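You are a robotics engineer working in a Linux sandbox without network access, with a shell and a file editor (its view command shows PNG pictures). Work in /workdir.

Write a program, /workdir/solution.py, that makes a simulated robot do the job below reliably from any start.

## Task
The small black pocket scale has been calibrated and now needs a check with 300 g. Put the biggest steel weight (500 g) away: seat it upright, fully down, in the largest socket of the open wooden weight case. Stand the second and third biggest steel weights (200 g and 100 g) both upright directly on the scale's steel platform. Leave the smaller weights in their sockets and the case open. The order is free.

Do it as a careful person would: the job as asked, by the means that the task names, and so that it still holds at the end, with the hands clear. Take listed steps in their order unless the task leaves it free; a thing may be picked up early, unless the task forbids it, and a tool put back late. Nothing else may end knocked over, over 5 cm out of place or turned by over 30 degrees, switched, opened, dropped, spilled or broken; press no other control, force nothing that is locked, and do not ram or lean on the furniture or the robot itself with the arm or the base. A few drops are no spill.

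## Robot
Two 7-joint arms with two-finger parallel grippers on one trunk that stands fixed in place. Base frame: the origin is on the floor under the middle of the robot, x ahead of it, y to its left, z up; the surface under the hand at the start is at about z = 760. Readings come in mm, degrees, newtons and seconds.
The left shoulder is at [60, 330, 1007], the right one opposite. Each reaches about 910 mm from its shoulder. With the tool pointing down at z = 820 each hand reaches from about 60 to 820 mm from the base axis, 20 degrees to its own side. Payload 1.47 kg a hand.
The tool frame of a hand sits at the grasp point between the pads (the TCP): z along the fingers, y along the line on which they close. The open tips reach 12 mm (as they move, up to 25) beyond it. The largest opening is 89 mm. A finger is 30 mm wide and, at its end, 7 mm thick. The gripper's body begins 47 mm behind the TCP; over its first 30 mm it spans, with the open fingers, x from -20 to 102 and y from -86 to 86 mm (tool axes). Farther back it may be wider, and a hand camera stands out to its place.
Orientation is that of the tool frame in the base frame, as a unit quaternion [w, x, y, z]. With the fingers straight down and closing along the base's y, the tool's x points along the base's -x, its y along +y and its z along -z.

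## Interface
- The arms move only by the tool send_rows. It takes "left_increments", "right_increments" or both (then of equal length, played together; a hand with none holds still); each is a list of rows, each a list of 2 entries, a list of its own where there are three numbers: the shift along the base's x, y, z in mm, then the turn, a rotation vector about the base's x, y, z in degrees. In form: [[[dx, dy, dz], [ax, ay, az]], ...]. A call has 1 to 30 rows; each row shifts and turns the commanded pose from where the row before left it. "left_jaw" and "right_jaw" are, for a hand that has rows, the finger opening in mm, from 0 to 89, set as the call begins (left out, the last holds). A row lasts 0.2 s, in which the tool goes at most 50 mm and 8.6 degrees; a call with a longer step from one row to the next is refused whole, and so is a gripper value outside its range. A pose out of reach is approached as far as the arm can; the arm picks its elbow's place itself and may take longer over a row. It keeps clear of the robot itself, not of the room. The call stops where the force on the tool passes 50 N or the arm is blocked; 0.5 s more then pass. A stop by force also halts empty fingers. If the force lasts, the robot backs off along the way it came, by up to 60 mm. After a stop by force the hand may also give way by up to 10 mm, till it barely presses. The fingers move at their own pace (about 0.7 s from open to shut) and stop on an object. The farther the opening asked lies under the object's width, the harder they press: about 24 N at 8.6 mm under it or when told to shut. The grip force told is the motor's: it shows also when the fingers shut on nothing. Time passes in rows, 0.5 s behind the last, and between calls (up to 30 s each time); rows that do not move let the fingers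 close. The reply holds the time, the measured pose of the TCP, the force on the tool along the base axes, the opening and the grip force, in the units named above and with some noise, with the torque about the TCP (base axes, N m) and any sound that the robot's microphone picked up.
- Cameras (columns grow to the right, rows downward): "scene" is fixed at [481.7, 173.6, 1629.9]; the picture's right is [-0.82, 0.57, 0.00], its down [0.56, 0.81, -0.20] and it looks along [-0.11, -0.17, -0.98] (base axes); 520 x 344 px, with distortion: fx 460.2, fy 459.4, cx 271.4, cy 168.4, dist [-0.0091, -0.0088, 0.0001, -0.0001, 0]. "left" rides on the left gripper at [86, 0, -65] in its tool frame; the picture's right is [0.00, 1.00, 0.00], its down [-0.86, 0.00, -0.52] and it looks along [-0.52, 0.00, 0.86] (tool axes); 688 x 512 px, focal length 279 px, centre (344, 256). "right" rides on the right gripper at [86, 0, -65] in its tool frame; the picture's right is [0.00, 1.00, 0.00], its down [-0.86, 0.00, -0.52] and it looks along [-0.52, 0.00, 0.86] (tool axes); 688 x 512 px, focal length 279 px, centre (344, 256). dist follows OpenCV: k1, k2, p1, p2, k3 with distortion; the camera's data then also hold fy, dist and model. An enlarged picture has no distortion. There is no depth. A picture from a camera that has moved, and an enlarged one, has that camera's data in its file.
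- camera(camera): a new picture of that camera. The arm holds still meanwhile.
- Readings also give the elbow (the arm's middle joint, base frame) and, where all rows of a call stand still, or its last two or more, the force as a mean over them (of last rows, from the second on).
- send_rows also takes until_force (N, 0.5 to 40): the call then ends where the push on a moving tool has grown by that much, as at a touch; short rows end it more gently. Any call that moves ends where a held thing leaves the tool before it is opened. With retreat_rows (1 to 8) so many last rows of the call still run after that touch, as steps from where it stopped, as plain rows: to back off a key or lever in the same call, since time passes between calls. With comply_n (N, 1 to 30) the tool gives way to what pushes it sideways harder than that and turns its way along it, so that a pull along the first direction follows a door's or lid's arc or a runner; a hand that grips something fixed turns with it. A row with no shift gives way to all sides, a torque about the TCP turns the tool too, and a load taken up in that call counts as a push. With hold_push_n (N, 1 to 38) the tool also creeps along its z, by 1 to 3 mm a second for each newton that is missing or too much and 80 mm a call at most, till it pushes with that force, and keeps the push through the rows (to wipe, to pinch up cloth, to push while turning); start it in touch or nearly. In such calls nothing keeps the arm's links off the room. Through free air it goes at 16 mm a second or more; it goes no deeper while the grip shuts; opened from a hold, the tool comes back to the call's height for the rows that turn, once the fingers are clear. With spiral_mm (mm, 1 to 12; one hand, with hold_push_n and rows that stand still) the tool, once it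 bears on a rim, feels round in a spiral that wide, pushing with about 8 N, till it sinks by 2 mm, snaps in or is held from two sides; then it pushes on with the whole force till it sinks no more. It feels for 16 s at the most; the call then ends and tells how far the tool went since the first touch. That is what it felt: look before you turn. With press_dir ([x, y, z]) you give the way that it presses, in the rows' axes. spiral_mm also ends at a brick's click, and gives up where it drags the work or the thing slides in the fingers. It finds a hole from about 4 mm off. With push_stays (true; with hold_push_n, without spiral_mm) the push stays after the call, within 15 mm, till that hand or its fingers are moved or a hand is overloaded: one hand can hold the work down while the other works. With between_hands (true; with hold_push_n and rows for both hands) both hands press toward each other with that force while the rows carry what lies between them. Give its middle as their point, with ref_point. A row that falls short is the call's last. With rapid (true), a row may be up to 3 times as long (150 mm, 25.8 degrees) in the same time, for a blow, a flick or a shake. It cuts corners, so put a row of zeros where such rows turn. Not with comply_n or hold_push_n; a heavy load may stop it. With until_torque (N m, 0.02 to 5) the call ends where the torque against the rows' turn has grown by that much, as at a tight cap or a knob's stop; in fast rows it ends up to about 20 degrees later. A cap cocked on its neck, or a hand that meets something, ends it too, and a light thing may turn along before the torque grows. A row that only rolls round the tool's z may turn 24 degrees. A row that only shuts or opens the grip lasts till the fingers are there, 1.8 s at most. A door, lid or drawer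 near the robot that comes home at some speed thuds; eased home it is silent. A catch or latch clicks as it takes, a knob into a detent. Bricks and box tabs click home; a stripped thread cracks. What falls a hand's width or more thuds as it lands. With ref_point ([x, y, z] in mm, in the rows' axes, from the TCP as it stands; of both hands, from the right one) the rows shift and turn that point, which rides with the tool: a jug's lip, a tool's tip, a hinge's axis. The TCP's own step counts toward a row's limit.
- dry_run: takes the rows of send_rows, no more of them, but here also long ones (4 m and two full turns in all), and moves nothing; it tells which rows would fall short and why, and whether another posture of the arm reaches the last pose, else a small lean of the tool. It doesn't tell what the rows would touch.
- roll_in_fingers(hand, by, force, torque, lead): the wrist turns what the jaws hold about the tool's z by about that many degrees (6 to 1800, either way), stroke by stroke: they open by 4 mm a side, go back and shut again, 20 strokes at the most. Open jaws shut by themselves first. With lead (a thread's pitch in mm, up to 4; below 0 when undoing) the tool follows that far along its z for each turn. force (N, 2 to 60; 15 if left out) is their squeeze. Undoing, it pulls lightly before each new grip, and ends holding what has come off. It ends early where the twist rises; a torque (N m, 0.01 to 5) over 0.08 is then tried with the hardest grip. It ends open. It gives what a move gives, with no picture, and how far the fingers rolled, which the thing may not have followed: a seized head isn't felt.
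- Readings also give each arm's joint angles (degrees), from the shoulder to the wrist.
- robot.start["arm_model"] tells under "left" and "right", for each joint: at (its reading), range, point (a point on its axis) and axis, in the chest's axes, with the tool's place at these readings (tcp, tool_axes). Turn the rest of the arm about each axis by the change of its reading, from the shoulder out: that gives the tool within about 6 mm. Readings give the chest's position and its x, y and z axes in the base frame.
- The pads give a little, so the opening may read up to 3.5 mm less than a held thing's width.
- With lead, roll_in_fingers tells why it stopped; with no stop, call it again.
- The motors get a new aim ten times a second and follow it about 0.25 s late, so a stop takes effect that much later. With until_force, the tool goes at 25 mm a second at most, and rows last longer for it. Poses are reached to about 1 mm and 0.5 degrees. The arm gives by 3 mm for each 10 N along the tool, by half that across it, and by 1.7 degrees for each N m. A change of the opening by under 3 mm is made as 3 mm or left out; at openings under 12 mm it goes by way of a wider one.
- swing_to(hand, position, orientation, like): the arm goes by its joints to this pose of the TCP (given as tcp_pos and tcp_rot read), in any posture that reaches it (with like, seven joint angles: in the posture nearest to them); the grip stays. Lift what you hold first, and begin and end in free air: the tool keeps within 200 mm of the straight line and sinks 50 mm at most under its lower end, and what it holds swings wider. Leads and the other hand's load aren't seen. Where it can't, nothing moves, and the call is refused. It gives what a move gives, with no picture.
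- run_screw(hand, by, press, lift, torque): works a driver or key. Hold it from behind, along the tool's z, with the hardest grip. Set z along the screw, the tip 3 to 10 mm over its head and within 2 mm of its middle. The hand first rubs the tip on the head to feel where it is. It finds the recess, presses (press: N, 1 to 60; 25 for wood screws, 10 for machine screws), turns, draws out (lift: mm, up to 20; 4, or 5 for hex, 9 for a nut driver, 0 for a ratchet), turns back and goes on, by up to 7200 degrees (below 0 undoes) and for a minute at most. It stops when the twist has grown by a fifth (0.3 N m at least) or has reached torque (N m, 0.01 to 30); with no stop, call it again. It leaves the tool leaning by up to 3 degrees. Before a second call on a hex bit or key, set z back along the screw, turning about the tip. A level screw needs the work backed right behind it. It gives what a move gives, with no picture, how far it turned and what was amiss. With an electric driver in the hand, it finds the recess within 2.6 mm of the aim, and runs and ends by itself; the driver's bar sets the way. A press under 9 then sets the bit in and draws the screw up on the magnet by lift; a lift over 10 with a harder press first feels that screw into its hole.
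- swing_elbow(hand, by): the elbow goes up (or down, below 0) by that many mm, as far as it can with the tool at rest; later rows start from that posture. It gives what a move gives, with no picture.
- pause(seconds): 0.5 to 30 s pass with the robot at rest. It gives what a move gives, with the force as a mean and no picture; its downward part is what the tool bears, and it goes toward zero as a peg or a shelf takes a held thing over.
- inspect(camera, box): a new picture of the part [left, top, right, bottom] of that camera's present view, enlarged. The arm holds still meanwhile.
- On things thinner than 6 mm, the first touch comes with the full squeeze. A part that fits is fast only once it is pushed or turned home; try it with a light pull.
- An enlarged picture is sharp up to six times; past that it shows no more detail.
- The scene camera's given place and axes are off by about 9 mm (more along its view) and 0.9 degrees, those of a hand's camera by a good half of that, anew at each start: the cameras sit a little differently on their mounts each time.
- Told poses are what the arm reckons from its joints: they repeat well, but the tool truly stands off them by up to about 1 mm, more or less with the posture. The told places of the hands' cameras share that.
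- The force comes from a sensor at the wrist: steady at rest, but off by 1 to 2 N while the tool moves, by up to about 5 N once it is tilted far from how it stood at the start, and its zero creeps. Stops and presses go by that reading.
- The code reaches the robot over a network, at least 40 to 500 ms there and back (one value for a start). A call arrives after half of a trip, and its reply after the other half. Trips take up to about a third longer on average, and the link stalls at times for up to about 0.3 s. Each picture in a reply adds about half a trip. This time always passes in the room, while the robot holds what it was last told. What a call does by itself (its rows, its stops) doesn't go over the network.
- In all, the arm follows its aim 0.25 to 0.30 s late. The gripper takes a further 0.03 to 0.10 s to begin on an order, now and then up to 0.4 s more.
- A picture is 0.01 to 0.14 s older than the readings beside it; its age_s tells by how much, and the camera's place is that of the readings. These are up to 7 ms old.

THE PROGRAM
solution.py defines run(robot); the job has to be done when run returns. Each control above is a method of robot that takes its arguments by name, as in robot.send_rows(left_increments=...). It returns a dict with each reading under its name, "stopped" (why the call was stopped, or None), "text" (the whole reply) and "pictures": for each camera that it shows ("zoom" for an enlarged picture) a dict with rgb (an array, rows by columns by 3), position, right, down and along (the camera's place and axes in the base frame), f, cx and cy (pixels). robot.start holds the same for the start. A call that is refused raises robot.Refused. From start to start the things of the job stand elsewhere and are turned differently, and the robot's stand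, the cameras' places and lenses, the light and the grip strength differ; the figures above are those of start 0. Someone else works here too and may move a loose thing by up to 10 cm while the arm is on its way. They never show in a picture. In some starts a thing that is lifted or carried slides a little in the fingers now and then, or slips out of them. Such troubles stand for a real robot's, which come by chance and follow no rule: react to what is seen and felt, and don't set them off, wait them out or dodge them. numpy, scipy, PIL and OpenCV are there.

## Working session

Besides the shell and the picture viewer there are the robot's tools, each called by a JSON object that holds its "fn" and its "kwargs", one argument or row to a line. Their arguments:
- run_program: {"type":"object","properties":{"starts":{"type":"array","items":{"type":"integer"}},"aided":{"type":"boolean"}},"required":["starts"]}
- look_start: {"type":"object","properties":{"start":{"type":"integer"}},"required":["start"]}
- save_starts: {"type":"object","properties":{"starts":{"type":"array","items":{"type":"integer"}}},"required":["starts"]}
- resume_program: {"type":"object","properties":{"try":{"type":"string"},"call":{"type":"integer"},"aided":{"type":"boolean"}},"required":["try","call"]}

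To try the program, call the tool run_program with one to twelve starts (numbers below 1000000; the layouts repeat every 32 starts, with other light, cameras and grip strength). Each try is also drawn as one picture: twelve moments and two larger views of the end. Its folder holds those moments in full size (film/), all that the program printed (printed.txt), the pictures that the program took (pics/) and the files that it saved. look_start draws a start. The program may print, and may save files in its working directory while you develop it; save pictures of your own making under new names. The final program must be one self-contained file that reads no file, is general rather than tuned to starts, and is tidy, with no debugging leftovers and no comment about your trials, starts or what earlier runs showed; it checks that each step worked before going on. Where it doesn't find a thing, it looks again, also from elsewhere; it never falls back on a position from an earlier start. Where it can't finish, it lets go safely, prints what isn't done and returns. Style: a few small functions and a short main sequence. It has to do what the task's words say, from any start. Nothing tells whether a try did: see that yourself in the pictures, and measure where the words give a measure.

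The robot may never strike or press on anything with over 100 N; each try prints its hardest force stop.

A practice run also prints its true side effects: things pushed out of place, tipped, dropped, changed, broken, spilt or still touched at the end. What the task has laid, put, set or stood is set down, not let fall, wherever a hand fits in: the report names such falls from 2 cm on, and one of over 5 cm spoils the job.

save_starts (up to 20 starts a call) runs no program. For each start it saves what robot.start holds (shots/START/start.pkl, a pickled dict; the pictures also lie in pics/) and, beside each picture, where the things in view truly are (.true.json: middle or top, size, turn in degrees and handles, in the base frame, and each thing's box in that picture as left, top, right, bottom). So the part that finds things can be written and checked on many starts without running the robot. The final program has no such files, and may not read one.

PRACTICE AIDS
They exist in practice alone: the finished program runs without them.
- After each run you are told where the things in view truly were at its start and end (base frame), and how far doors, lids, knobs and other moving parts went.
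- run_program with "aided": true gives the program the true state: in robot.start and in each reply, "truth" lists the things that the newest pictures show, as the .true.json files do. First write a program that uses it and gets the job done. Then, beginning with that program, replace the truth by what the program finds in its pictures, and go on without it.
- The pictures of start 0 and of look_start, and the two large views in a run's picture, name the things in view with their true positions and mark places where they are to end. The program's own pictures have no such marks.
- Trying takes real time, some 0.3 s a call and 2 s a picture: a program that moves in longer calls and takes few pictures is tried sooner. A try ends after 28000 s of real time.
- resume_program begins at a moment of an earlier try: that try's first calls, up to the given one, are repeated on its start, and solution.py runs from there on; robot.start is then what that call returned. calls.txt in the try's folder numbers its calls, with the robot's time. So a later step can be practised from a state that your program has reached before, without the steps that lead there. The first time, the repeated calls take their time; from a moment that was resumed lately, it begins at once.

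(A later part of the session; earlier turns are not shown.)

```bash
cd /workdir; wc -l dev/sol.py; sed -n 1,330p dev/sol.py
```

```text
931 dev/sol.py
"""Seats the 500 g weight in its socket and stands the 200 g and 100 g weights on the scale.

Things are found by fitting their outlines to the edges in a hand camera's pictures. Lengths are
in mm, angles in degrees. The pose of the scale or the case is (x, y, z, yaw), that of a weight
(x, y, z of its middle, lean toward x, lean toward y).
"""
import itertools
from collections import namedtuple
from contextlib import suppress

import cv2
import numpy as np
from numpy.linalg import norm
from scipy.ndimage import map_coordinates, maximum_filter1d
from scipy.optimize import least_squares
from scipy.spatial.transform import Rotation as Rot

UP = np.array([0.0, 0.0, 1.0])
HIGH = 175  # height over the table at which the hand looks and travels
GAP = 10  # height over the things beneath at which a weight is carried
HALF = 0.87  # half a weight's height, in widths
POSTURE = [60, -25, -22, 115, -10, 88, -140]  # joint angles with the elbow up and the wrist unwound

# A place for a weight's foot, in the frame of a thing, and how deep it lies under the thing's top.
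Place = namedtuple("Place", "thing foot sunk")
# In its socket, a weight is gripped pinch over its foot, with the jaws at opening.
Weight = namedtuple("Weight", "name width pinch opening home goal")
# The TCP's offset from a weight's middle, the opening to come with, and the size between the pads.
Grasp = namedtuple("Grasp", "rotation offset opening size")
WEIGHTS = (
    Weight("500 g", 38, 36, 42.5, Place("scale", (14, 0, 21), 0), Place("case", (2.5, 99.2, 6), 19)),
    Weight("200 g", 28, 38.5, 27.6, Place("case", (2.5, 52.2, 5.5), 19.5), Place("scale", (32, 0, 21), 0)),
    Weight("100 g", 22, 30, 26, Place("case", (2.5, 12.5, 8), 17), Place("scale", (-5, 0, 21), 0)))


class Trouble(Exception):
    """A step did not work."""


class FellShort(Trouble):
    """The arm did not reach a pose."""


# ---------------------------------------------------------------- shapes

def unit(v):
    return v / (norm(v, axis=-1, keepdims=True) + 1e-9)


def grid(*axes):
    return np.stack(np.meshgrid(*axes, indexing="ij"), -1).reshape(-1, len(axes))


def turned(yaw):
    return Rot.from_euler("z", yaw, degrees=True)


def attitude(yaw, pitch):
    """The fingers down, closing level, and the hand leaning by pitch toward its camera's side."""
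    return Rot.from_euler("yz", [180 - pitch, yaw], degrees=True)


def line(start, end, count):
    """Points along a straight edge, each with its tangent."""
    return np.c_[np.linspace(start, end, count), np.tile(np.subtract(end, start), (count, 1))]


def arc(centre, radius, first, last, count):
    """Points along a level arc, each with its tangent."""
    a = np.radians(np.linspace(first, last, count))
    return np.c_[centre + radius * np.c_[np.cos(a), np.sin(a), 0 * a], -np.sin(a), np.cos(a), 0 * a]


SCALE_EDGES = np.vstack(
    [line((-52, y, 19), (50, y, 19), 9) for y in (-30.75, 30.75)]
    + [line((-52, y, 16), (52, y, 16), 6) for y in (-38.2, 38.2)]
    + [line((x, -24, z), (x, 24, z), count) for x, z, count in
       ((-63.25, 2, 4), (-55.25, 18.7, 8), (-26.75, 18.7, 8), (54.5, 18.7, 4), (62.75, 17, 4))]
    + [line((x, -7, 19), (x, 22, 19), count) for x, count in ((-50.75, 5), (-33.75, 12))]
    + [line((-48, y, 19), (-36, y, 19), count) for y, count in ((-10.75, 6), (25.75, 3))])
SCALE_BOXES = [((-64, -39), (64, 39), 21)]  # two corners and the height
CASE_EDGES = np.vstack(
    [line((x, -122, z), (x, 122, z), 10) for x, z in ((-34, 0.5), (-34, 24.5), (33.25, 25), (36.5, 90))]
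    + [line((-28, y, 25), (28, y, 25), 6) for y in (-126.7, 127.7)]
    + [line((37, y, 35), (37, y, 85), 5) for y in (-126.7, 127.7)]
    + [arc((2.7, y, 25), r, 90, 270, round(r * 0.7)) for y, r in
       ((99.2, 19.2), (52.2, 14.6), (12.5, 11.7), (-21.6, 9.6), (-51.4, 7.3), (-78.4, 7.3), (-104, 5.7))])
CASE_BOXES = [((-34, -128), (40, 128), 25), ((35, -128), (92, 128), 96),  # body, lid
              ((-47, -5), (-30, 36), 26), ((-7, -110), (12, -12), 44)]  # hook, small weights
RIM_EDGES = arc((0, 0, 0), 19.2, 70, 290, 23)
FINGER_EDGES = np.vstack([
    line((16.35, 2.8, -2.34), (16.35, 6, -2.34), 5), line((16.35, 6.89, -5), (16.35, 6.89, -14), 5),
    line((-10, 0.07, -1.16), (10, 0.07, -1.16), 5), line((-14.12, 0.07, -18), (-14.12, 0.07, -5), 5)])
# A weight of width 1 as seen from its +x side: what always shows, what shows from above, from below.
WEIGHT_EDGES = (
    np.vstack([line((0.06, y, 0.1), (0.06, y, 1.2), 8) for y in (-0.495, 0.495)]
              + [arc((0, 0, z), r, -80, 80, 11) for r, z in
                 ((0.495, 0), (0.495, 1.265), (0.44, 1.56), (0.44, 1.668), (0.34, 1.735))]),
    np.vstack([arc((0, 0, z), r, 95, 265, 11) for r, z in ((0.44, 1.668), (0.34, 1.74))]),
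    arc((0, 0, 0), 0.495, 95, 265, 11))
WEIGHT_POINTS = np.vstack([arc((0, 0, z - HALF), r, 0, 330, 12)[:, :3] for r, z in
                           ((0.5, 0), (0.5, 0.3), (0.5, 0.6), (0.5, 0.95), (0.5, 1.265), (0.44, 1.7))])


def finger_reach(opening):
    """How far the finger tips stand beyond the TCP."""
    return np.sqrt(55 ** 2 - (opening / 2 - 9) ** 2) - 29.9


def hand_points(opening):
    """Points that fill the fingers, their links, the gripper's body, its camera and the wrist."""
    tip, y = finger_reach(opening), opening / 2
    boxes = [((-15, y, tip - 7.5), (15, y + 7, tip)), ((-15, y, tip - 38), (15, y + 13, tip - 7.5)),
             ((-15, y, -47), (15, y + 35, tip - 38)), ((-20, 0, -77), (20, 86, -47)),
             ((20, 0, -104), (112, 28, -48)), ((-45, 0, -250), (45, 45, -90))]
    half = np.vstack([grid(*np.linspace(low, high, 7).T) for low, high in boxes])
    return np.vstack([half, half * [1, -1, 1]])


def axis_of(poses):
    """A weight's direction from foot to knob."""
    lean = np.radians(poses[..., 3:5])
    angle = norm(lean, axis=-1, keepdims=True)
    return np.concatenate([unit(lean) * np.sin(angle), np.cos(angle)], -1)


def weight_pose(foot, axis, width):
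    lean = unit(axis[..., :2]) * np.degrees(np.arccos(np.clip(axis[..., 2:], -1, 1)))
    return np.concatenate([foot + HALF * width * axis, lean], -1)


def foot_of(pose, width):
    return pose[..., :3] - HALF * width * axis_of(pose)


def weight_frames(poses, sight):
    """Frames with z along a weight's axis and x toward a line of sight."""
    axis = axis_of(poses)
    across = unit(np.cross(axis, sight))
    return np.stack([np.cross(across, axis), across, axis], -2)


def weight_points(poses, width):
    """Points all over a weight's surface."""
    return poses[..., None, :3] + width * WEIGHT_POINTS @ weight_frames(poses, [0.001, 0, 1])


# An outline gives, for many poses and one view: points, their tangents and how far each is to be seen.

def thing_outline(edges):
    def outline(poses, view):
        frames = turned(poses[:, 3:4]).as_matrix().transpose(0, 2, 1)
        return poses[:, None, :3] + edges[:, :3] @ frames, edges[:, 3:] @ frames, 1.0
    return outline


def weight_outline(width, sunk=0):
    edges = np.vstack(WEIGHT_EDGES)
    points = np.maximum(edges[:, :3] * width, [-width, -width, sunk]) - HALF * width * UP

    def outline(poses, view):
        sight = unit(view.origin - poses[:, :3])
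        frames = weight_frames(poses, sight)
        facing = 4 * (frames[:, 2] * sight).sum(1)
        seen = np.clip(np.c_[np.ones(len(poses)), facing - 0.8, -facing - 0.8], 0, 1)
        return (poses[:, None, :3] + points @ frames, edges[:, 3:] @ frames,
                np.repeat(seen, [len(part) for part in WEIGHT_EDGES], 1))
    return outline


def finger_outline(camera_shifts, view):
    position, rotation, opening = view.tool
    points, tangents = FINGER_EDGES[:, :3] + [0, opening / 2, finger_reach(opening)], FINGER_EDGES[:, 3:]
    points, tangents = (rotation.apply(np.vstack([v, v * [1, -1, 1]])) for v in (points, tangents))
    return position + points - (camera_shifts @ view.axes)[:, None], tangents, 1.0


# ---------------------------------------------------------------- seeing

def edge_field(rgb):
    """Edge direction (as a doubled angle) and strength, evened out for light and contrast."""
    image = cv2.GaussianBlur(rgb.astype("f4"), (0, 0), 0.7)
    gx, gy = cv2.Scharr(image, -1, 1, 0) / 32, cv2.Scharr(image, -1, 0, 1) / 32
    xx, yy, xy = (gx * gx).mean(2), (gy * gy).mean(2), (gx * gy).mean(2)
    strength = np.sqrt(xx + yy) + 1e-6
    usual = cv2.GaussianBlur(strength + 0.035 * (image.mean(2) + 25), (0, 0), 2.5)
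    return np.dstack([xx - yy, 2 * xy]) / (strength * usual)[..., None]


class View:
    """A hand camera's picture: projects points and tells how well they lie on edges."""

    def __init__(self, picture, tool):
        self.rgb, self.f, self.tool = picture["rgb"], picture["f"], tool
        self.centre = np.array([picture["cx"], picture["cy"]]) - 0.5
        self.told = np.array(picture["position"]), Rot.from_matrix([picture[k] for k in ("right", "down", "along")])
        self.fields = {0: edge_field(self.rgb)}
        self.mount(np.zeros(6))

    def mount(self, error):
        """Applies the camera's mounting error: a shift and a turn in its own axes."""
        self.axes = (Rot.from_rotvec(-error[3:], degrees=True) * self.told[1]).as_matrix()
        self.origin = self.told[0] + error[:3] @ self.axes
        return self

    def pixels(self, points):
        c = (points - self.origin) @ self.axes.T
        return c[..., :2] / np.maximum(c[..., 2:], 1) * self.f + self.centre

    def on_plane(self, pixels, z):
        rays = np.c_[(pixels - self.centre) / self.f, np.ones(len(pixels))] @ self.axes
        return self.origin + rays * (z - self.origin[2]) / rays[:, 2:]

    def support(self, points, tangents, slack):
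        """Edge strength at points along their tangents, blurred by slack mm."""
        axes = self.axes.astype("f4").T
        c, t = (points.astype("f4") - self.origin.astype("f4")) @ axes, tangents.astype("f4") @ axes
        depth = np.maximum(c[..., 2], 1)
        x, y = c[..., 0] / depth, c[..., 1] / depth
        tx, ty = t[..., 0] - x * t[..., 2], t[..., 1] - y * t[..., 2]
        blur = round(min(slack * self.f / np.median(depth[:, 0]), 8))
        if blur not in self.fields:
            wide = cv2.GaussianBlur(self.fields[0], (0, 0), 3 * blur)
            self.fields[blur] = cv2.GaussianBlur(self.fields[0], (0, 0), blur) - 0.7 * wide
        cx, cy, f = np.float32([*self.centre, self.f])
        e = cv2.remap(self.fields[blur], x * f + cx, y * f + cy, cv2.INTER_LINEAR)
        return (e[..., 0] * (ty * ty - tx * tx) - e[..., 1] * 2 * tx * ty) / (tx * tx + ty * ty + 1e-9)


def rate(outline, views, poses, slack):
    """Mean edge support of each pose's outline over the views."""
    def part(some, view):
        points, tangents, seen = outline(some, view)
        support = view.support(points, tangents, slack)
        return np.average(support, 1, np.broadcast_to(seen, support.shape))
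    return np.concatenate([np.mean([part(poses[i:i + 2000], view) for view in views], 0)
                           for i in range(0, len(poses), 2000)])


def distinct(poses, scores, apart, count):
    """The best poses, no two of them within apart of each other."""
    poses, kept = poses[np.argsort(-scores)[:5000]], []
    while len(poses) and len(kept) < count:
        kept.append(poses[0])
        poses = poses[(np.abs(poses - poses[0]) > apart).any(1)]
    return np.array(kept)


def fit(outline, views, poses, steps, keep=8, doubt=lambda poses: 0):
    """Climbs from the best of these poses, in ever smaller steps, to the best fit: (pose, score).
    What makes a pose unlikely is taken off its score as doubt."""
    poses, steps = np.atleast_2d(poses).astype(float), np.array(steps, float)
    moves = grid(*[(0, -1, 1) if step else (0,) for step in steps])
    scores = rate(outline, views, poses, 0.6 * steps[:3].max()) - doubt(poses)
    while steps[:3].max() > 0.04:
        poses = distinct(poses, scores, 1.5 * steps, keep if steps[:3].max() > 0.5 else 2)
        steps *= 0.7
        trials = np.vstack(poses[:, None] + moves * steps)
        scores = rate(outline, views, trials, 0.6 * steps[:3].max()) - doubt(trials)
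        best = scores.reshape(len(poses), -1).argmax(1) + len(moves) * np.arange(len(poses))
        poses, scores = trials[best], scores[best]
    return poses[scores.argmax()], scores.max()


def change_between(before, now):
    """For two views from one place: a function that tells how much has changed at points, from 0 to 1."""
    a, b = (np.log(cv2.GaussianBlur(view.rgb.astype("f4"), (0, 0), 1) + 25) for view in (before, now))
    b -= np.median(b - a)
    excess = np.maximum(b - cv2.dilate(a, None), cv2.erode(a, None) - b).max(2)
    changed = cv2.GaussianBlur((excess > 0.07).astype("f4"), (0, 0), 2)
    return lambda points: map_coordinates(changed, now.pixels(points).T[::-1], order=1).T


def grain_matches(a, b, z):
    """Pixel pairs of two views that show the same bit of the table's grain."""
    x0, y0, _ = (a.origin + b.origin) / 2
    places = grid(x0 + np.arange(380.0), y0 + np.arange(-260.0, 260), [z]).reshape(380, 520, 3)
    flat, pairs = [], []
    for view in a, b:
        grey = np.log(view.rgb[:280].sum(2, dtype="f4") + 30)
        grey = cv2.remap(grey, view.pixels(places).astype("f4"), None, cv2.INTER_LINEAR)
        flat.append(cv2.GaussianBlur(grey, (0, 0), 1) - cv2.GaussianBlur(grey, (0, 0), 3))
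    for i, j in grid(range(30, 350, 16), range(30, 490, 16)):
        patch = flat[0][i - 16:i + 17, j - 16:j + 17]
        likeness = cv2.matchTemplate(flat[1][i - 28:i + 29, j - 28:j + 29], patch, cv2.TM_CCOEFF_NORMED)
        _, best, _, (column, row) = cv2.minMaxLoc(likeness)
        if best > 0.6 and 0 < row < 24 and 0 < column < 24 and 0.001 < patch.std() < 0.05:
            before, after = (likeness[[row + d, row], [column, column + d]] for d in (-1, 1))
            bend = 2 * best - before - after
            if bend.min() > 0.01:
                shift = np.array([row, column]) - 12 + (after - before) / (2 * bend)
                pairs.append([a.pixels(places[i, j]), b.pixels(places[i, j] + [*shift, 0])])
    return np.array(pairs).reshape(-1, 2, 2)


def calibrate(views, table):
    """The camera's mounting error and the table's height, from views at one attitude: the grain
    gives the turn and the height over the table, the hand's own fingers give the shift."""
    matches = [(a, b, grain_matches(a, b, table)) for a, b in itertools.combinations(views, 2)]

    def misfit(x):
        for view in views:
            view.mount(np.r_[0, 0, 0, x[:3]])
        gaps = [a.on_plane(m[:, 0], table + x[3]) - b.on_plane(m[:, 1], table + x[3]) for a, b, m in matches]
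        return np.r_[np.vstack(gaps)[:, :2].ravel(), x * [0.5, 0.5, 0.5, 0.02]]

    x = np.zeros(4)
    for spread in 3.0, 0.5:
        x = least_squares(misfit, x, loss="cauchy", f_scale=spread).x
    misfit(x)
    shift, score = fit(finger_outline, views, grid(*[np.arange(-16, 17, 2)] * 3), (2, 2, 2))
    log("calib", np.r_[shift, x[:3]], table + x[3] + (shift @ views[0].axes)[2], score, [len(m[2]) for m in matches])  #D
    return np.r_[shift, x[:3]], table + x[3] + (shift @ views[0].axes)[2]


# ---------------------------------------------------------------- the hand

class Hand:
    """One arm with its gripper and camera. Its load is a held weight's foot and axis in the tool frame."""

    def __init__(self, robot, side):
        self.robot, self.side, self.sign = robot, side, 1 if side == "left" else -1
        self.camera_error, self.load = np.zeros(6), None
        self.note(robot.start)
        self.aim = self.position, self.rotation

    def note(self, reply):
        self.position, quaternion, self.opening, self.joints = (
            np.array(reply[f"{self.side}_{key}"]) for key in ("tcp_pos", "tcp_rot", "grip_width", "joint angles"))
        self.rotation = Rot.from_quat(np.roll(quaternion, -1))
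```

```bash
cd /workdir; sed -n 330,640p dev/sol.py
```

```text
        self.rotation = Rot.from_quat(np.roll(quaternion, -1))

    def leg(self, start, end, step, turn):
        """Poses on from one pose to another: a straight line, the shortest tilt, and the roll that the
        last joint allows."""
        a, b = start[1].apply(UP), end[1].apply(UP)
        tilt = unit(np.cross(a, b)) * np.arccos(np.clip(a @ b, -1, 1))
        roll = ((Rot.from_rotvec(tilt) * start[1]).inv() * end[1]).as_rotvec()[2]
        if abs(self.joints[6] - self.sign * np.degrees(roll)) > 195:
            roll -= 2 * np.pi * np.sign(roll)
        count = int(max(norm(end[0] - start[0]) / step, np.degrees(norm(tilt) + abs(roll)) / turn)) + 1
        return [(start[0] + share * (end[0] - start[0]),
                 Rot.from_rotvec(share * tilt) * start[1] * Rot.from_rotvec(share * roll * UP))
                for share in np.linspace(0, 1, count + 1)[1:]]

    def way(self, stops, step, turn=7):
        return stops[:1] + [pose for pair in zip(stops, stops[1:]) for pose in self.leg(*pair, step, turn)]

    def rows_through(self, stops, step, turn=7):
        way = self.way([self.aim, *stops], step, turn)
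        return [[(b[0] - a[0]).tolist(), (b[1] * a[1].inv()).as_rotvec(degrees=True).tolist()]
                for a, b in zip(way, way[1:])]

    def send(self, rows, jaw=None, feel=None):
        """Plays rows; tells whether they were ended by the touch asked for."""
        options = {f"{self.side}_increments": rows, f"{self.side}_jaw": jaw, "until_force": feel}
        reply, before = self.robot.send_rows(**{k: v for k, v in options.items() if v is not None}), self.opening
        self.note(reply)
        if reply["stopped"]:
            self.aim = self.position, self.rotation
        else:
            for shift, turn in rows:
                self.aim = self.aim[0] + shift, Rot.from_rotvec(turn, degrees=True) * self.aim[1]
        if self.load is not None and abs(self.opening - before) > 1.5:
            raise Trouble("it slipped in the fingers")
        if reply["stopped"] and not feel:
            raise Trouble(reply["stopped"])
        return bool(reply["stopped"])

    def move(self, position, rotation=None, via=(), jaw=None, feel=None, step=35):
        """Goes to a pose. With feel it goes slowly, ends at a push of so many newtons and tells if it did."""
        rotation = self.aim[1] if rotation is None else rotation
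        rows = self.rows_through([*via, (position, rotation)], min(step, 10) if feel else step)
        if any(self.send(rows[i:i + 30], jaw, feel) for i in range(0, len(rows), 30)):
            return True
        if norm(self.position - position) > 5 or (self.rotation * rotation.inv()).magnitude() > 0.05:
            self.aim = self.position, self.rotation
            raise FellShort("the arm fell short")
        if not feel:
            self.aim = position + 0.3 * (self.position - position), rotation
        return False

    def unwind(self, height):
        """Goes to a pose high up before the robot, and there brings the arm into its usual posture."""
        position, rotation = np.array([380, 230 * self.sign, height]), attitude(0, 15)
        with suppress(FellShort):
            self.move(position, rotation)
        if np.abs(self.joints - POSTURE).max() > 50:
            with suppress(self.robot.Refused):
                self.note(self.robot.swing_to(hand=self.side, position=position.tolist(), like=POSTURE,
                                              orientation=np.roll(rotation.as_quat(), 1).tolist()))
                self.aim = self.position, self.rotation

    def creep(self, position, rotation=None, via=(), feel=6):
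        """Goes slowly along a way that should be free."""
        if self.move(position, rotation, via, feel=feel):
            raise Trouble("something was in the way")

    def set_jaw(self, jaw):
        self.send([[[0, 0, 0], [0, 0, 0]]] * 2, float(jaw))

    def can_reach(self, position, rotation, height):
        """Whether the arm can come down to a pose from a height."""
        rows = self.rows_through([(np.r_[position[:2], height], rotation), (position, rotation)], 100, 25)
        return "short" not in self.robot.dry_run(**{f"{self.side}_increments": rows})["text"]

    def stretch(self, position, rotation):
        """How far the arm has to stretch for a pose."""
        along = rotation.apply(UP)
        wrist = position - 247 * along - [60, 330 * self.sign, 1007]
        return np.hypot(norm(np.cross(wrist, along)) - 76, wrist @ along)

    def look(self):
        picture = self.robot.camera(camera=self.side)["pictures"][self.side]
        return View(picture, (self.position, self.rotation, self.opening)).mount(self.camera_error)

    def take_load(self, pose, width):
        """Notes how a weight sits in the fingers. The pads set it square to the line on which they close."""
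        middle, axis = self.rotation.inv().apply([pose[:3] - self.position, axis_of(pose)])
        axis = unit(axis * ([1, 0, 1] if abs(axis[1]) < 0.5 else [0, 1, 0]))
        self.load = np.array([middle - HALF * width * axis, axis])

    def load_pose(self, width):
        foot, axis = self.rotation.apply(self.load)
        return weight_pose(self.position + foot, axis, width)

    def upright_pitch(self):
        """The pitch at which the load stands upright; 180 if it is held end to end."""
        x, y, z = self.load[1]
        return np.degrees(np.arctan2(-x, -z)) if abs(y) < 0.5 else 180

    def position_for(self, foot, rotation):
        """Where the TCP has to be for the load's foot to be at a point."""
        return foot - rotation.apply(self.load[0])


# ---------------------------------------------------------------- the bench

class Thing:
    """The scale or the case."""

    def __init__(self, name, edges, boxes, least_score):
        self.name, self.outline, self.boxes, self.least_score = name, thing_outline(edges), boxes, least_score
        self.pose = None

    def at(self, point):
        return self.pose[:3] + turned(self.pose[3]).apply(point)

    def local(self, points):
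        return (points - self.pose[:3]) @ turned(self.pose[3]).as_matrix()

    def find(self, views, centre, spans=(120, 120), margin=0.0):
        """Searches each view around a point of the table; keeps the best fit if it is good enough."""
        xs, ys = (c + np.arange(-span, span + 1, 7) for c, span in zip(centre, spans))
        poses = grid(xs, ys, centre[2:3], np.arange(-180, 180, 9))
        pose, score = max((fit(self.outline, [v], poses, (6, 6, 0, 6), 30) for v in views), key=lambda f: f[1])
        log("find", self.name, pose, score)  #D
        if score > self.least_score + margin:
            self.pose = pose
        return score > self.least_score + margin


class Bench:
    """What is known of the table and the things on it, and the hand that works there."""

    def __init__(self, robot):
        self.hands = [Hand(robot, side) for side in ("left", "right")]
        self.hand, self.pitch, self.table = self.hands[0], 15, 760.0
        self.things = {"scale": Thing("scale", SCALE_EDGES, SCALE_BOXES, 0.75),
                       "case": Thing("case", CASE_EDGES, CASE_BOXES, 0.45)}
        self.where = {weight: weight.home for weight in WEIGHTS}  # a place, or else a pose
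        self.middle = self.before = None  # the middle of the work, and an overview of it in good order

    def foot(self, place):
        return self.things[place.thing].at(place.foot)

    def yaw(self, place):
        """The hand's yaw at a place: in line with its thing, and at the case away from the lid."""
        yaw = self.things[place.thing].pose[3]
        return yaw if place.thing == "case" else (yaw + 90) % 180 - 90

    def pose(self, weight):
        where = self.where[weight]
        return weight_pose(self.foot(where), UP, weight.width) if isinstance(where, Place) else where

    def headroom(self, points, weight, margin):
        """How high points are over all that is known within a margin of them, seen from above.
        The given weight is left out, and its socket is empty."""
        tops = [np.full(points.shape[:-1], self.table)]
        for thing in self.things.values():
            local = thing.local(points)[..., :2]
            tops += [self.table + top * ((local + margin > low) & (local - margin < high)).all(-1)
                     for low, high, top in thing.boxes]
        for other in set(WEIGHTS) - {weight}:
            pose = self.pose(other)
            over = norm(points[..., :2] - pose[:2], axis=-1) < other.width / 2 + margin
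            tops.append(over * (pose[2] + HALF * other.width))
        floor = self.foot(weight.home if weight.home.sunk else weight.goal)
        inside = norm(points[..., :2] - floor[:2], axis=-1) < weight.width / 2 - margin
        return points[..., 2] - np.where(inside, floor[2], np.max(tops, 0))

    def survey(self, hands, things):
        """Looks over the table from one place after another until all these things are found."""
        for x, y, height, margin in ((380, 230, 340, 0.15), (300, 130, 300, 0.15), (470, 130, 250, 0.1),
                                     (450, 380, 270, 0.1), (400, 200, 280, 0)):
            for hand in hands:
                with suppress(FellShort):
                    hand.move(np.array([x, y * hand.sign, self.table + height]), attitude(0, 15))
            views = [hand.look() for hand in hands]
            things = [t for t in things if not t.find(views, (540, 0, self.table), (270, 480), margin)]
            if not things:
                return
        raise Trouble(f"the {things[0].name} is not to be seen")

    def rise(self):
        hand, high = self.hand, self.table + HIGH
        if hand.position[2] < high - 10:
            hand.creep(hand.aim[0] + 30 * UP, feel=14)
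            hand.move(np.r_[hand.aim[0][:2], high])

    def go_over(self, point, rotation):
        self.rise()
        self.hand.move(np.r_[point[:2], self.table + HIGH], rotation, jaw=70 if self.hand.load is None else None)

    def look_at(self, point, yaw=0, offset=(-34, 0, 0)):
        with suppress(FellShort):
            self.go_over(point + turned(yaw).apply(offset), attitude(yaw, self.pitch))
        return self.hand.look()

    def overview(self):
        """A picture of the whole work, always from the same place."""
        with suppress(FellShort):
            self.rise()
            self.hand.move(self.middle + [-130, 0, 200], attitude(0, self.pitch), jaw=70)
        return self.hand.look()

    def look_at_place(self, place):
        """Looks at a place from above and finds its thing anew, following it if it has been moved."""
        thing = self.things[place.thing]
        for _ in range(4):
            before = self.foot(place)
            view = self.look_at(before, self.yaw(place))
            if not thing.find([view], thing.pose):
                self.survey([self.hand], [thing])
            elif norm(self.foot(place) - before) < 25:
                return view
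        raise Trouble(f"the {thing.name} is not to be seen from close by")


# ---------------------------------------------------------------- the steps

def choose_hand(bench):
    """Takes the hand, and the least pitch, that reach all places with ease; parks the other hand."""
    points = [bench.foot(place) + 100 * UP for weight in WEIGHTS for place in (weight.home, weight.goal)]
    for bench.pitch in 15, 20, 25, 30:
        stretch = [max(hand.stretch(p, attitude(0, bench.pitch)) for p in points) for hand in bench.hands]
        if min(stretch) < 625:
            break
    bench.hand, other = bench.hands if stretch[0] < stretch[1] else bench.hands[::-1]
    other.move(np.array([300, 450 * other.sign, bench.table + 340]), attitude(0, 0))
    bench.middle = np.mean(points, 0)


def get_ready(bench):
    """Finds the scale and the case, calibrates the working hand's camera and measures the table's height."""
    for hand in bench.hands:
        hand.unwind(bench.table + 340)
    bench.survey(bench.hands, bench.things.values())
    choose_hand(bench)
    hand, scale, case, views = bench.hand, bench.things["scale"], bench.things["case"], []
    for offset in (-150, 100 * hand.sign, 200), (-100, -40 * hand.sign, 150), (-80, 40 * hand.sign, 80):
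        hand.move(bench.middle + offset, attitude(0, bench.pitch), jaw=89)
        views.append(hand.look())
    hand.camera_error, bench.table = calibrate(views, bench.table)
    scale.pose[2] = case.pose[2] = bench.table
    views = [view.mount(hand.camera_error) for view in views[1:]]
    if not case.find(views, case.pose):
        bench.survey([hand], [case])
    views = [views[-1], bench.look_at_place(WEIGHTS[0].home)]
    scale.pose, score = fit(scale.outline, views, scale.pose, (1.5, 1.5, 1.5, 1))
    log("table", hand.side, bench.pitch, scale.pose, score)  #D
    bench.table = case.pose[2] = scale.pose[2]


def sight(bench, weight, view):
    """Fits a weight close to where it should be; None if it isn't there."""
    pose, where = bench.pose(weight), bench.where[weight]
    sunk = where.sunk if isinstance(where, Place) else 0
    around, lean = [0] if sunk else np.arange(-8, 9, 2), 2 if pose[3:].any() else 0
    poses = pose + grid(around, around, [0], [0], [0])
    pose, score = fit(weight_outline(weight.width, sunk), [view], poses, (1.5, 1.5, 0, lean, lean))
    log("sight", weight.name, pose, pose[:2] - bench.pose(weight)[:2], score)  #D
    return pose if score > 0.44 else None


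def resting_poses(bench, weight, spot, span):
    """A weight let down in all leans on all points around a spot."""
    around = np.arange(-span, span + 1, weight.width / 7)
    middles = grid(spot[0] + around, spot[1] + around, [0], [0], [0])
    poses = [weight_pose(bench.foot(place), UP, weight.width) for place in (weight.home, weight.goal)]
    for lean, count in (0, 1), (15, 6), (30, 8), (50, 12), (70, 15), (90, 18):
        for toward in arc((0, 0, 0), lean, 0, 360, count + 1)[1:, :2]:
            middles[:, 2:] = 0, *toward
            middles[:, 2] -= bench.headroom(weight_points(middles, weight.width), weight, -2).min(1)
            poses.append(middles.copy())
    return np.vstack(poses)


def unrest(bench, weight, poses):
    """From 0 to 1, how far poses are from rest: by sinking into things, or by lacking support to a side."""
    points = weight_points(poses, weight.width)
    sinking = (bench.headroom(points, weight, -2) < -3).mean(1)
    touching = bench.headroom(points, weight, 2) < 3
    outward = (points - poses[:, None, :3]) @ arc((0, 0, 0), 1, 0, 330, 12)[:, :3].T
    support = np.where(touching[..., None], outward, -np.inf).max(1).min(1)
    return np.minimum(1, 10 * sinking + np.maximum(0, -support - 2) / 8)


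def settled(bench, weight, pose):
    """The place that a weight stands in; else its pose, put right if it stands or lies on a level."""
    lean = norm(pose[3:])
    for place in weight.home, weight.goal:
        if lean < 6 and norm(foot_of(pose, weight.width) - bench.foot(place)) < 4:
            return place
    for level, (usual, height) in itertools.product((0, 21, 25), ((0, HALF), (90, 0.5))):
        z = bench.table + level + height * weight.width
        if abs(lean - usual) < 6 and abs(pose[2] - z) <= 2:
            return np.r_[pose[:2], z, usual * unit(pose[3:])]
    return pose


def examine(bench, weight, spot, span, change):
    """Looks at a spot from three sides for a weight that rests there, best where the table has changed."""
    width, step, outline = weight.width, weight.width / 9, weight_outline(weight.width)
    views = [bench.look_at(spot, offset=offset) for offset in ((-10, 150, 0), (-90, 0, 0), (-10, -150, 0))]
    for thing in bench.things.values():
        thing.find(views, thing.pose, (21, 21), 0.15)

    def doubt(poses):
        moved = norm(foot_of(poses, width) - bench.foot(weight.home), axis=1) > 4
        unchanged = np.maximum(0, 1 - 3 * change(weight_points(poses, width)).mean(1))
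```

```bash
cd /workdir; sed -n 640,1000p dev/sol.py; cat dev/drop.py; cat dev/build.sh; ls dev
```

```text
        unchanged = np.maximum(0, 1 - 3 * change(weight_points(poses, width)).mean(1))
        return 0.2 * unrest(bench, weight, poses) + 0.15 * unchanged * moved

    poses = resting_poses(bench, weight, spot, span)
    poses = poses[np.argsort(-rate(outline, views, poses, 0.6 * step))[:10000]]
    pose, score = fit(outline, views, poses, (step, step, step, 10, 10), 30, doubt)
    log("examine", weight.name, pose, score, doubt(pose[None])[0], spot)  #D
    return pose, score


def search(bench, weight):
    """Finds a weight that is not where it should be: where the table has changed, or else near its last place."""
    last = bench.where[weight] = bench.pose(weight)
    change = change_between(bench.before, bench.overview())
    spots = grid(*(c + np.arange(-350, 351, 5) for c in bench.middle[:2]), [bench.table + 20], [0], [0])
    amounts = change(weight_points(spots, 0.7 * weight.width)).mean(1)
    spots = np.vstack([bench.foot(weight.home), spots[amounts > 0.2, :3]])
    spots = distinct(spots, np.r_[1, amounts[amounts > 0.2]], 40, 4)
    for some, span in (spots, 50), ([last[:3]], 120):
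        pose, score = max((examine(bench, weight, spot, span, change) for spot in some), key=lambda f: f[1])
        log("search", weight.name, pose, score)  #D
        if score > 0.42:
            bench.where[weight] = settled(bench, weight, pose)
            return bench.pose(weight)
    raise Trouble("it is not to be seen")


def locate(bench, weight):
    """The pose of a weight, seen afresh."""
    where = bench.where[weight]
    pose = sight(bench, weight, bench.look_at_place(where)) if isinstance(where, Place) else None
    return search(bench, weight) if pose is None else pose


def at_goal(bench, weight, pose):
    off = norm(foot_of(pose, weight.width) - bench.foot(weight.goal))
    return norm(pose[3:]) < 8 and off < (3 if weight.goal.sunk else 5)


def grasp_offset(weight, pose, rotation, height):
    """Where the TCP goes, from a weight's middle, to have the pads on its axis at a height over its
    foot, with the tips no lower than the weight itself."""
    axis, along = axis_of(pose), rotation.apply(UP)
    offset = (height - HALF * weight.width) * axis - 15 * along
    lowest_tip = offset[2] + 25 * along[2] - 15 * norm(along[:2])
    underside = -weight.width * (HALF * abs(axis[2]) + norm(axis[:2]) / 2)
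    return offset + max(0, underside + 3 - lowest_tip) * UP


def grasps(bench, weight, pose):
    """The ways to grip a free weight, the better first: those that can be turned upright into the
    working attitude, open wide, sit on its middle and turn the hand little."""
    width, lean, heading = weight.width, norm(pose[3:]), np.degrees(np.arctan2(pose[4], pose[3]))
    usual, ranked = attitude(bench.yaw(weight.goal), bench.pitch), []
    sides = [(heading, -lean), (heading + 180, lean)] if lean > 8 else [
        (bench.yaw(weight.goal) + turn, 0) for turn in range(-150, 181, 30)]
    ways = [(attitude(yaw, pitch), 0.95 * width + 10 * np.cos(np.radians(pitch - tilt)), width,
             0 if 0 <= pitch - tilt <= 36 else 2)
            for yaw, tilt in sides for pitch in (bench.pitch, 0, 30, -20, -40, -60)]
    if lean > 80:
        ways += [(attitude(heading + turn, 0), HALF * width, 2 * HALF * width, 3) for turn in (90, -90)]
    for (rotation, height, size, cost), spare, shift in itertools.product(ways, (14, 8, 4), (0, 7, -7)):
        offset = grasp_offset(weight, pose, rotation, height) + rotation.apply([shift, 0, 0])
        cost += (rotation * usual.inv()).magnitude() / 4 + abs(shift) / 10 - spare / 10
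        ranked.append((cost, Grasp(rotation, offset, size + spare, size)))
    return [grasp for _, grasp in sorted(ranked, key=lambda pair: pair[0])]


def choose_grasp(bench, weight, pose):
    """The best way to grip a weight that the arm reaches and that leaves the hand room."""
    where = bench.where[weight]
    if isinstance(where, Place) and where.sunk:
        rotation, height = attitude(bench.yaw(where), bench.pitch), weight.pinch + 10 / np.cos(np.radians(bench.pitch))
        return Grasp(rotation, grasp_offset(weight, pose, rotation, height), weight.opening, weight.width)
    for room, grasp in itertools.product((2.5, 0.5), grasps(bench, weight, pose)):
        position = pose[:3] + grasp.offset
        if (bench.headroom(position + grasp.rotation.apply(hand_points(grasp.opening)), weight, room).min() > 1
                and bench.hand.can_reach(position, grasp.rotation, bench.table + HIGH)):
            log("grasp", room, (grasp.rotation * attitude(0, 0).inv()).as_euler("yzx", degrees=True), *grasp[1:])  #D
            return grasp
    raise Trouble("the fingers find no room around it")


def pick(bench, weight, pose):
    """Grips a weight, after a last look from close by."""
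    hand, above, grasp = bench.hand, (weight.width + 5) * UP, choose_grasp(bench, weight, pose)
    bench.go_over(pose[:3] + grasp.offset, grasp.rotation)
    hand.set_jaw(grasp.opening)
    hand.creep(pose[:3] + grasp.offset + above)
    pose = sight(bench, weight, hand.look())
    if pose is None:
        bench.where[weight] = bench.pose(weight)
        raise Trouble("it was not there at the last look")
    position = pose[:3] + grasp.offset
    hand.creep(position + above)
    if hand.move(position, feel=4, step=3) and hand.position[2] > position[2] + 5:
        raise Trouble("the fingers did not get around it")
    hand.set_jaw(0)
    if not 0.8 * grasp.size < hand.opening < grasp.size + 3:
        hand.set_jaw(max(grasp.opening, hand.opening + 4))
        raise Trouble("the fingers did not close on it")
    hand.take_load(pose, weight.width)
    bench.where[weight] = pose


def check_load(hand, weight, view):
    """Measures how the weight sits in the fingers now. It may well have slid down; a shift to the
    front or a tilt about the pads has to show clearly."""
    width, pose = weight.width, hand.load_pose(weight.width)
    across, pads = hand.rotation.apply([0, 1, 0]), hand.position + hand.rotation.apply(15 * UP)
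    ways, outline = np.array([across, UP, np.cross(across, UP)]), weight_outline(width)

    def changed(changes):
        tilts = Rot.from_rotvec(changes[:, 3:] * across, degrees=True)
        feet = pads + tilts.apply(foot_of(pose, width) - pads) + changes[:, :3] @ ways
        return weight_pose(feet, tilts.apply(axis_of(pose)), width)

    changes = grid([0], np.arange(-30, 5, 2), np.arange(-4, 5, 2), np.arange(-30, 31, 5))
    change, score = fit(lambda changes, view: outline(changed(changes), view), [view], changes, (1.5, 1.5, 1.5, 3),
                        doubt=lambda c: np.abs(c) @ [0, 0.005, 0.015, 0.003] + 0.12 * c[:, 2:].any(1))
    log("load", weight.name, change, score)  #D
    if score > 0.35:
        hand.take_load(changed(change[None])[0], width)


def load_headroom(bench, weight, position, rotation):
    """How high the hand and its load, at a pose, are over all that lies under them or close by."""
    hand = bench.hand
    points = np.vstack([hand_points(hand.opening), weight_points(weight_pose(*hand.load, weight.width), weight.width)])
    return bench.headroom(position + rotation.apply(points), weight, 5).min()


def lift(bench, weight, gap):
    """Raises the load clear of what it stands in or has met, and looks how it is held."""
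    hand = bench.hand
    rise = gap - bench.headroom(weight_points(hand.load_pose(weight.width), weight.width), weight, 5).min()
    hand.creep(hand.aim[0] + max(rise, 0) * UP, feel=14)
    check_load(hand, weight, hand.look())


def carry(bench, weight, point, rotation, gap):
    """Takes the load over a point, a gap above all on its way, so that it cannot fall far: straight on
    or along the front of the case, whichever keeps it lower."""
    hand, case, first, ways = bench.hand, bench.things["case"], bench.hand.aim[1], []
    foot = foot_of(hand.load_pose(weight.width), weight.width)
    front = [(case.at((-40 - weight.width / 2, v, 0)), first) for v in (case.local(foot)[1], 125)]
    for detour in [], front:
        stops = [(foot, first), *detour, (point, rotation)]
        way = hand.way([(hand.position_for(np.r_[p[:2], bench.table], r), r) for p, r in stops], 5)
        heights = maximum_filter1d([gap - load_headroom(bench, weight, *pose) for pose in way], 3)
        ways.append((heights.sum(), [(p + height * UP, r) for (p, r), height in zip(way, heights)]))
    *via, end = min(ways, key=lambda way: way[0])[1]
    log("carry", max(p[2] for p, r in via) - end[0][2], len(via), [round(w[0]) for w in ways])  #D
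    hand.creep(*end, via)


def sight_goal(bench, weight, view):
    """Where the weight's foot is to go, as this view shows it."""
    thing, sunk = bench.things[weight.goal.thing], weight.goal.sunk
    if not thing.find([view], thing.pose):
        bench.look_at_place(weight.goal)
        raise Trouble(f"the {thing.name} was not where it had been")
    goal = bench.foot(weight.goal)
    if sunk:
        rim, score = fit(thing_outline(RIM_EDGES), [view], np.r_[goal + sunk * UP, thing.pose[3]], (1, 1, 0, 0))
        log("rim", rim[:2] - goal[:2], score)  #D
        goal[:2] = rim[:2]
    return goal


def lower(hand, foot, sunk=0):
    """Lowers the load till it touches, most gently where it may meet an edge; tells if it got down."""
    rotation = hand.aim[1]
    for height, step, feel in (sunk + 3, 10, 3), (sunk - 4, 1, 3), (-8, 2, 7):
        if hand.move(hand.position_for(foot + height * UP, rotation), feel=feel, step=step):
            log("lower", hand.position - hand.position_for(foot, rotation))  #D
            return hand.position[2] < hand.position_for(foot, rotation)[2] + 6
    return False


def let_go(bench, weight):
    hand = bench.hand
    bench.where[weight], hand.load = hand.load_pose(weight.width), None
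    hand.set_jaw(hand.opening + 4.5)


def put(bench, weight, gap, nudge):
    """Carries the held weight to its goal, sets it down there and lets go."""
    hand, place = bench.hand, weight.goal
    rotation = attitude(bench.yaw(place), hand.upright_pitch())
    carry(bench, weight, bench.foot(place), rotation, gap)
    view = hand.look()
    check_load(hand, weight, view)
    goal, pose = sight_goal(bench, weight, view), hand.load_pose(weight.width)
    foot = foot_of(pose, weight.width)
    if norm(goal[:2] - foot[:2]) > 5 or norm(pose[3:]) > 3:
        raise Trouble("it was not upright over its place")
    goal += turned(bench.yaw(place)).apply([nudge, 0, 0])
    hand.creep(hand.position_for(np.r_[goal[:2], foot[2]], rotation))
    if not lower(hand, goal, place.sunk):
        raise Trouble("it did not go down in its place")
    let_go(bench, weight)
    bench.where[weight] = place


def put_aside(bench, weight, gap):
    """Sets the held weight down between the case and the scale: upright if the wrist allows,
    else lying with its knob toward the robot, from where it can be righted."""
    hand, pitch, radius = bench.hand, bench.hand.upright_pitch(), weight.width / 2
    middle = (bench.foot(WEIGHTS[0].home) + bench.foot(WEIGHTS[0].goal)) / 2
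    spots = grid(middle[0] + np.arange(0, 201, 20), middle[1] + np.arange(-200, 201, 4), [bench.table])
    spot = min(spots[bench.headroom(spots, weight, 45) >= 0], key=lambda spot: norm(spot - middle))
    if -65 < pitch < 40:
        rotation = attitude(0 if pitch > -10 else 180, pitch)
    else:
        axis = axis_of(hand.load_pose(weight.width))
        level = Rot.align_vectors([unit(axis * [1, 1, 0])], [axis])[0]
        rotation = turned(180 - np.degrees(np.arctan2(axis[1], axis[0]))) * level * hand.rotation
        spot += [radius, 0, radius]
    carry(bench, weight, spot, rotation, gap)
    check_load(hand, weight, hand.look())
    if not lower(hand, spot):
        raise Trouble("it did not come down on the table")
    let_go(bench, weight)


def recover(bench, weight, trouble):
    """Notes where a weight left the fingers; gives an arm that fell short its usual posture back."""
    hand = bench.hand
    print(f"The {weight.name} weight: {trouble}.")
    log("TROUBLE", weight.name, trouble)  #D
    if hand.load is not None and hand.opening < 15:
        bench.where[weight], hand.load = hand.load_pose(weight.width), None
    if isinstance(trouble, FellShort):
        with suppress(Trouble):
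            bench.rise()
            hand.unwind(bench.table + 300)


def bring(bench, weight):
    """Works on a weight until it is seen at its goal. After each trouble the load is carried higher
    and aimed a little differently; after three it is set aside, to be gripped afresh."""
    hand, misses = bench.hand, 0
    if bench.where[weight] is weight.home:
        bench.before = bench.overview()
    for _ in range(24):
        try:
            if hand.load is None:
                pose = locate(bench, weight)
                if at_goal(bench, weight, pose):
                    bench.where[weight] = weight.goal
                    return
                pick(bench, weight, pose)
                misses = 0
            gap = GAP + 10 * min(misses, 4)
            lift(bench, weight, gap)
            if misses < 3 and -5 < hand.upright_pitch() < 40:
                put(bench, weight, gap, (0, 1, -1)[misses])
            else:
                put_aside(bench, weight, gap)
        except Trouble as trouble:
            misses += 1
            recover(bench, weight, trouble)
    raise Trouble(f"the {weight.name} weight could not be brought to its place")


def withdraw(bench, weight):
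    """Sets down a weight that is still held, aside or else right there, and takes the hand away."""
    hand = bench.hand
    if hand.load is not None:
        with suppress(Trouble):
            put_aside(bench, weight, 3 * GAP)
    if hand.load is not None:
        with suppress(Trouble):
            hand.move(np.r_[hand.aim[0][:2], bench.table], feel=5, step=3)
        let_go(bench, weight)
    with suppress(Trouble):
        bench.rise()


def run(robot):
    bench, weight = Bench(robot), None
    try:
        get_ready(bench)
        for weight in WEIGHTS * 2:  # the second round makes sure that all still holds
            bring(bench, weight)
    except (Trouble, robot.Refused) as trouble:
        print(f"Stopped: {trouble}.")
        log("STOPPED", trouble)  #D
    withdraw(bench, weight)
    left = [f"the {weight.name} weight" for weight in WEIGHTS if bench.where[weight] is not weight.goal]
    print(f"Not in place: {', '.join(left)}." if left else "Done.")

_rng = np.random.default_rng(int(time.time() * 1000) % 10**8)
_drops = {"left": {38: 2, 28: 2, 22: 2}, "budget": None}
def HOOK(s, name, kw):
    """lets the weight go at a random point of its way, mostly near an edge or from higher up"""
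    if name != "send_rows": return None
    side = "left" if "left_increments" in kw else "right"
    w, rows = s.last[side + "_grip_width"], kw[side + "_increments"]
    if kw.get(side + "_jaw") == 0:
        _drops["budget"] = _rng.uniform(5, 250); return None
    if kw.get(side + "_jaw") is not None or _drops["budget"] is None:
        _drops["budget"] = None; return None
    D = 38 if w > 32 else 28 if w > 23.5 else 22
    if _drops["left"][D] <= 0: return None
    L = np.cumsum([np.linalg.norm(r[0]) * (1 if D == 38 else 0.65) for r in rows])
    n = int((L < _drops["budget"]).sum())
    if n >= len(rows):
        _drops["budget"] -= L[-1]; return None
    _drops["left"][D] -= 1; _drops["budget"] = None
    if n: s.robot.send_rows(**{side + "_increments": rows[:n], "until_force": 14})
    if EXTRA: s.robot.send_rows(**{side + "_increments": [[[0, 0, EXTRA], [0, 0, 0]]]})
    r = s.robot.send_rows(**{side + "_increments": [[[0, 0, 0], [0, 0, 0]]] * 3, side + "_jaw": w + 6})
    log("DROP", D, r[side + "_tcp_pos"])
    r = s.robot.send_rows(**{side + "_increments": [[[0, 0, 10], [0, 0, 0]]] * 5, "until_force": 14})
    r = s.robot.send_rows(**{side + "_increments": [[[0, 0, 0], [0, 0, 0]]] * 2, side + "_jaw": 0})
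    r["stopped"] = "the held thing left the tool"; s.last = r
    return r
EXTRA = 0
cd /workdir/dev; cat sol.py harness.py $@ > ../solution.py; python -m pyflakes ../solution.py 2>/dev/null | grep -v HOOK
act.py
aided1.py
aided2.py
avg.py
brief.sh
build.sh
cal.py
data.py
drop.py
ed.py
exp1.py
exp2.py
fing.py
fing2.py
fix.pkl
fix2.pkl
fix3.pkl
hands.png
harness.py
items.pkl
lib.py
m.png
m1.py
m2.py
mont.py
mounts.py
prof.py
rep.py
rep2.py
scenes0.png
scenes1.png
see.py
sol.py
sol_v1.py
sol_v2.py
summ.py
t1.py
t10.py
t11.py
t12.py
t13.py
t14.py
t15.py
t16.py
t2.py
t3.py
t4.py
t4.txt
t5.py
t6.py
t7.py
t8.py
t9.py
vis.py
```

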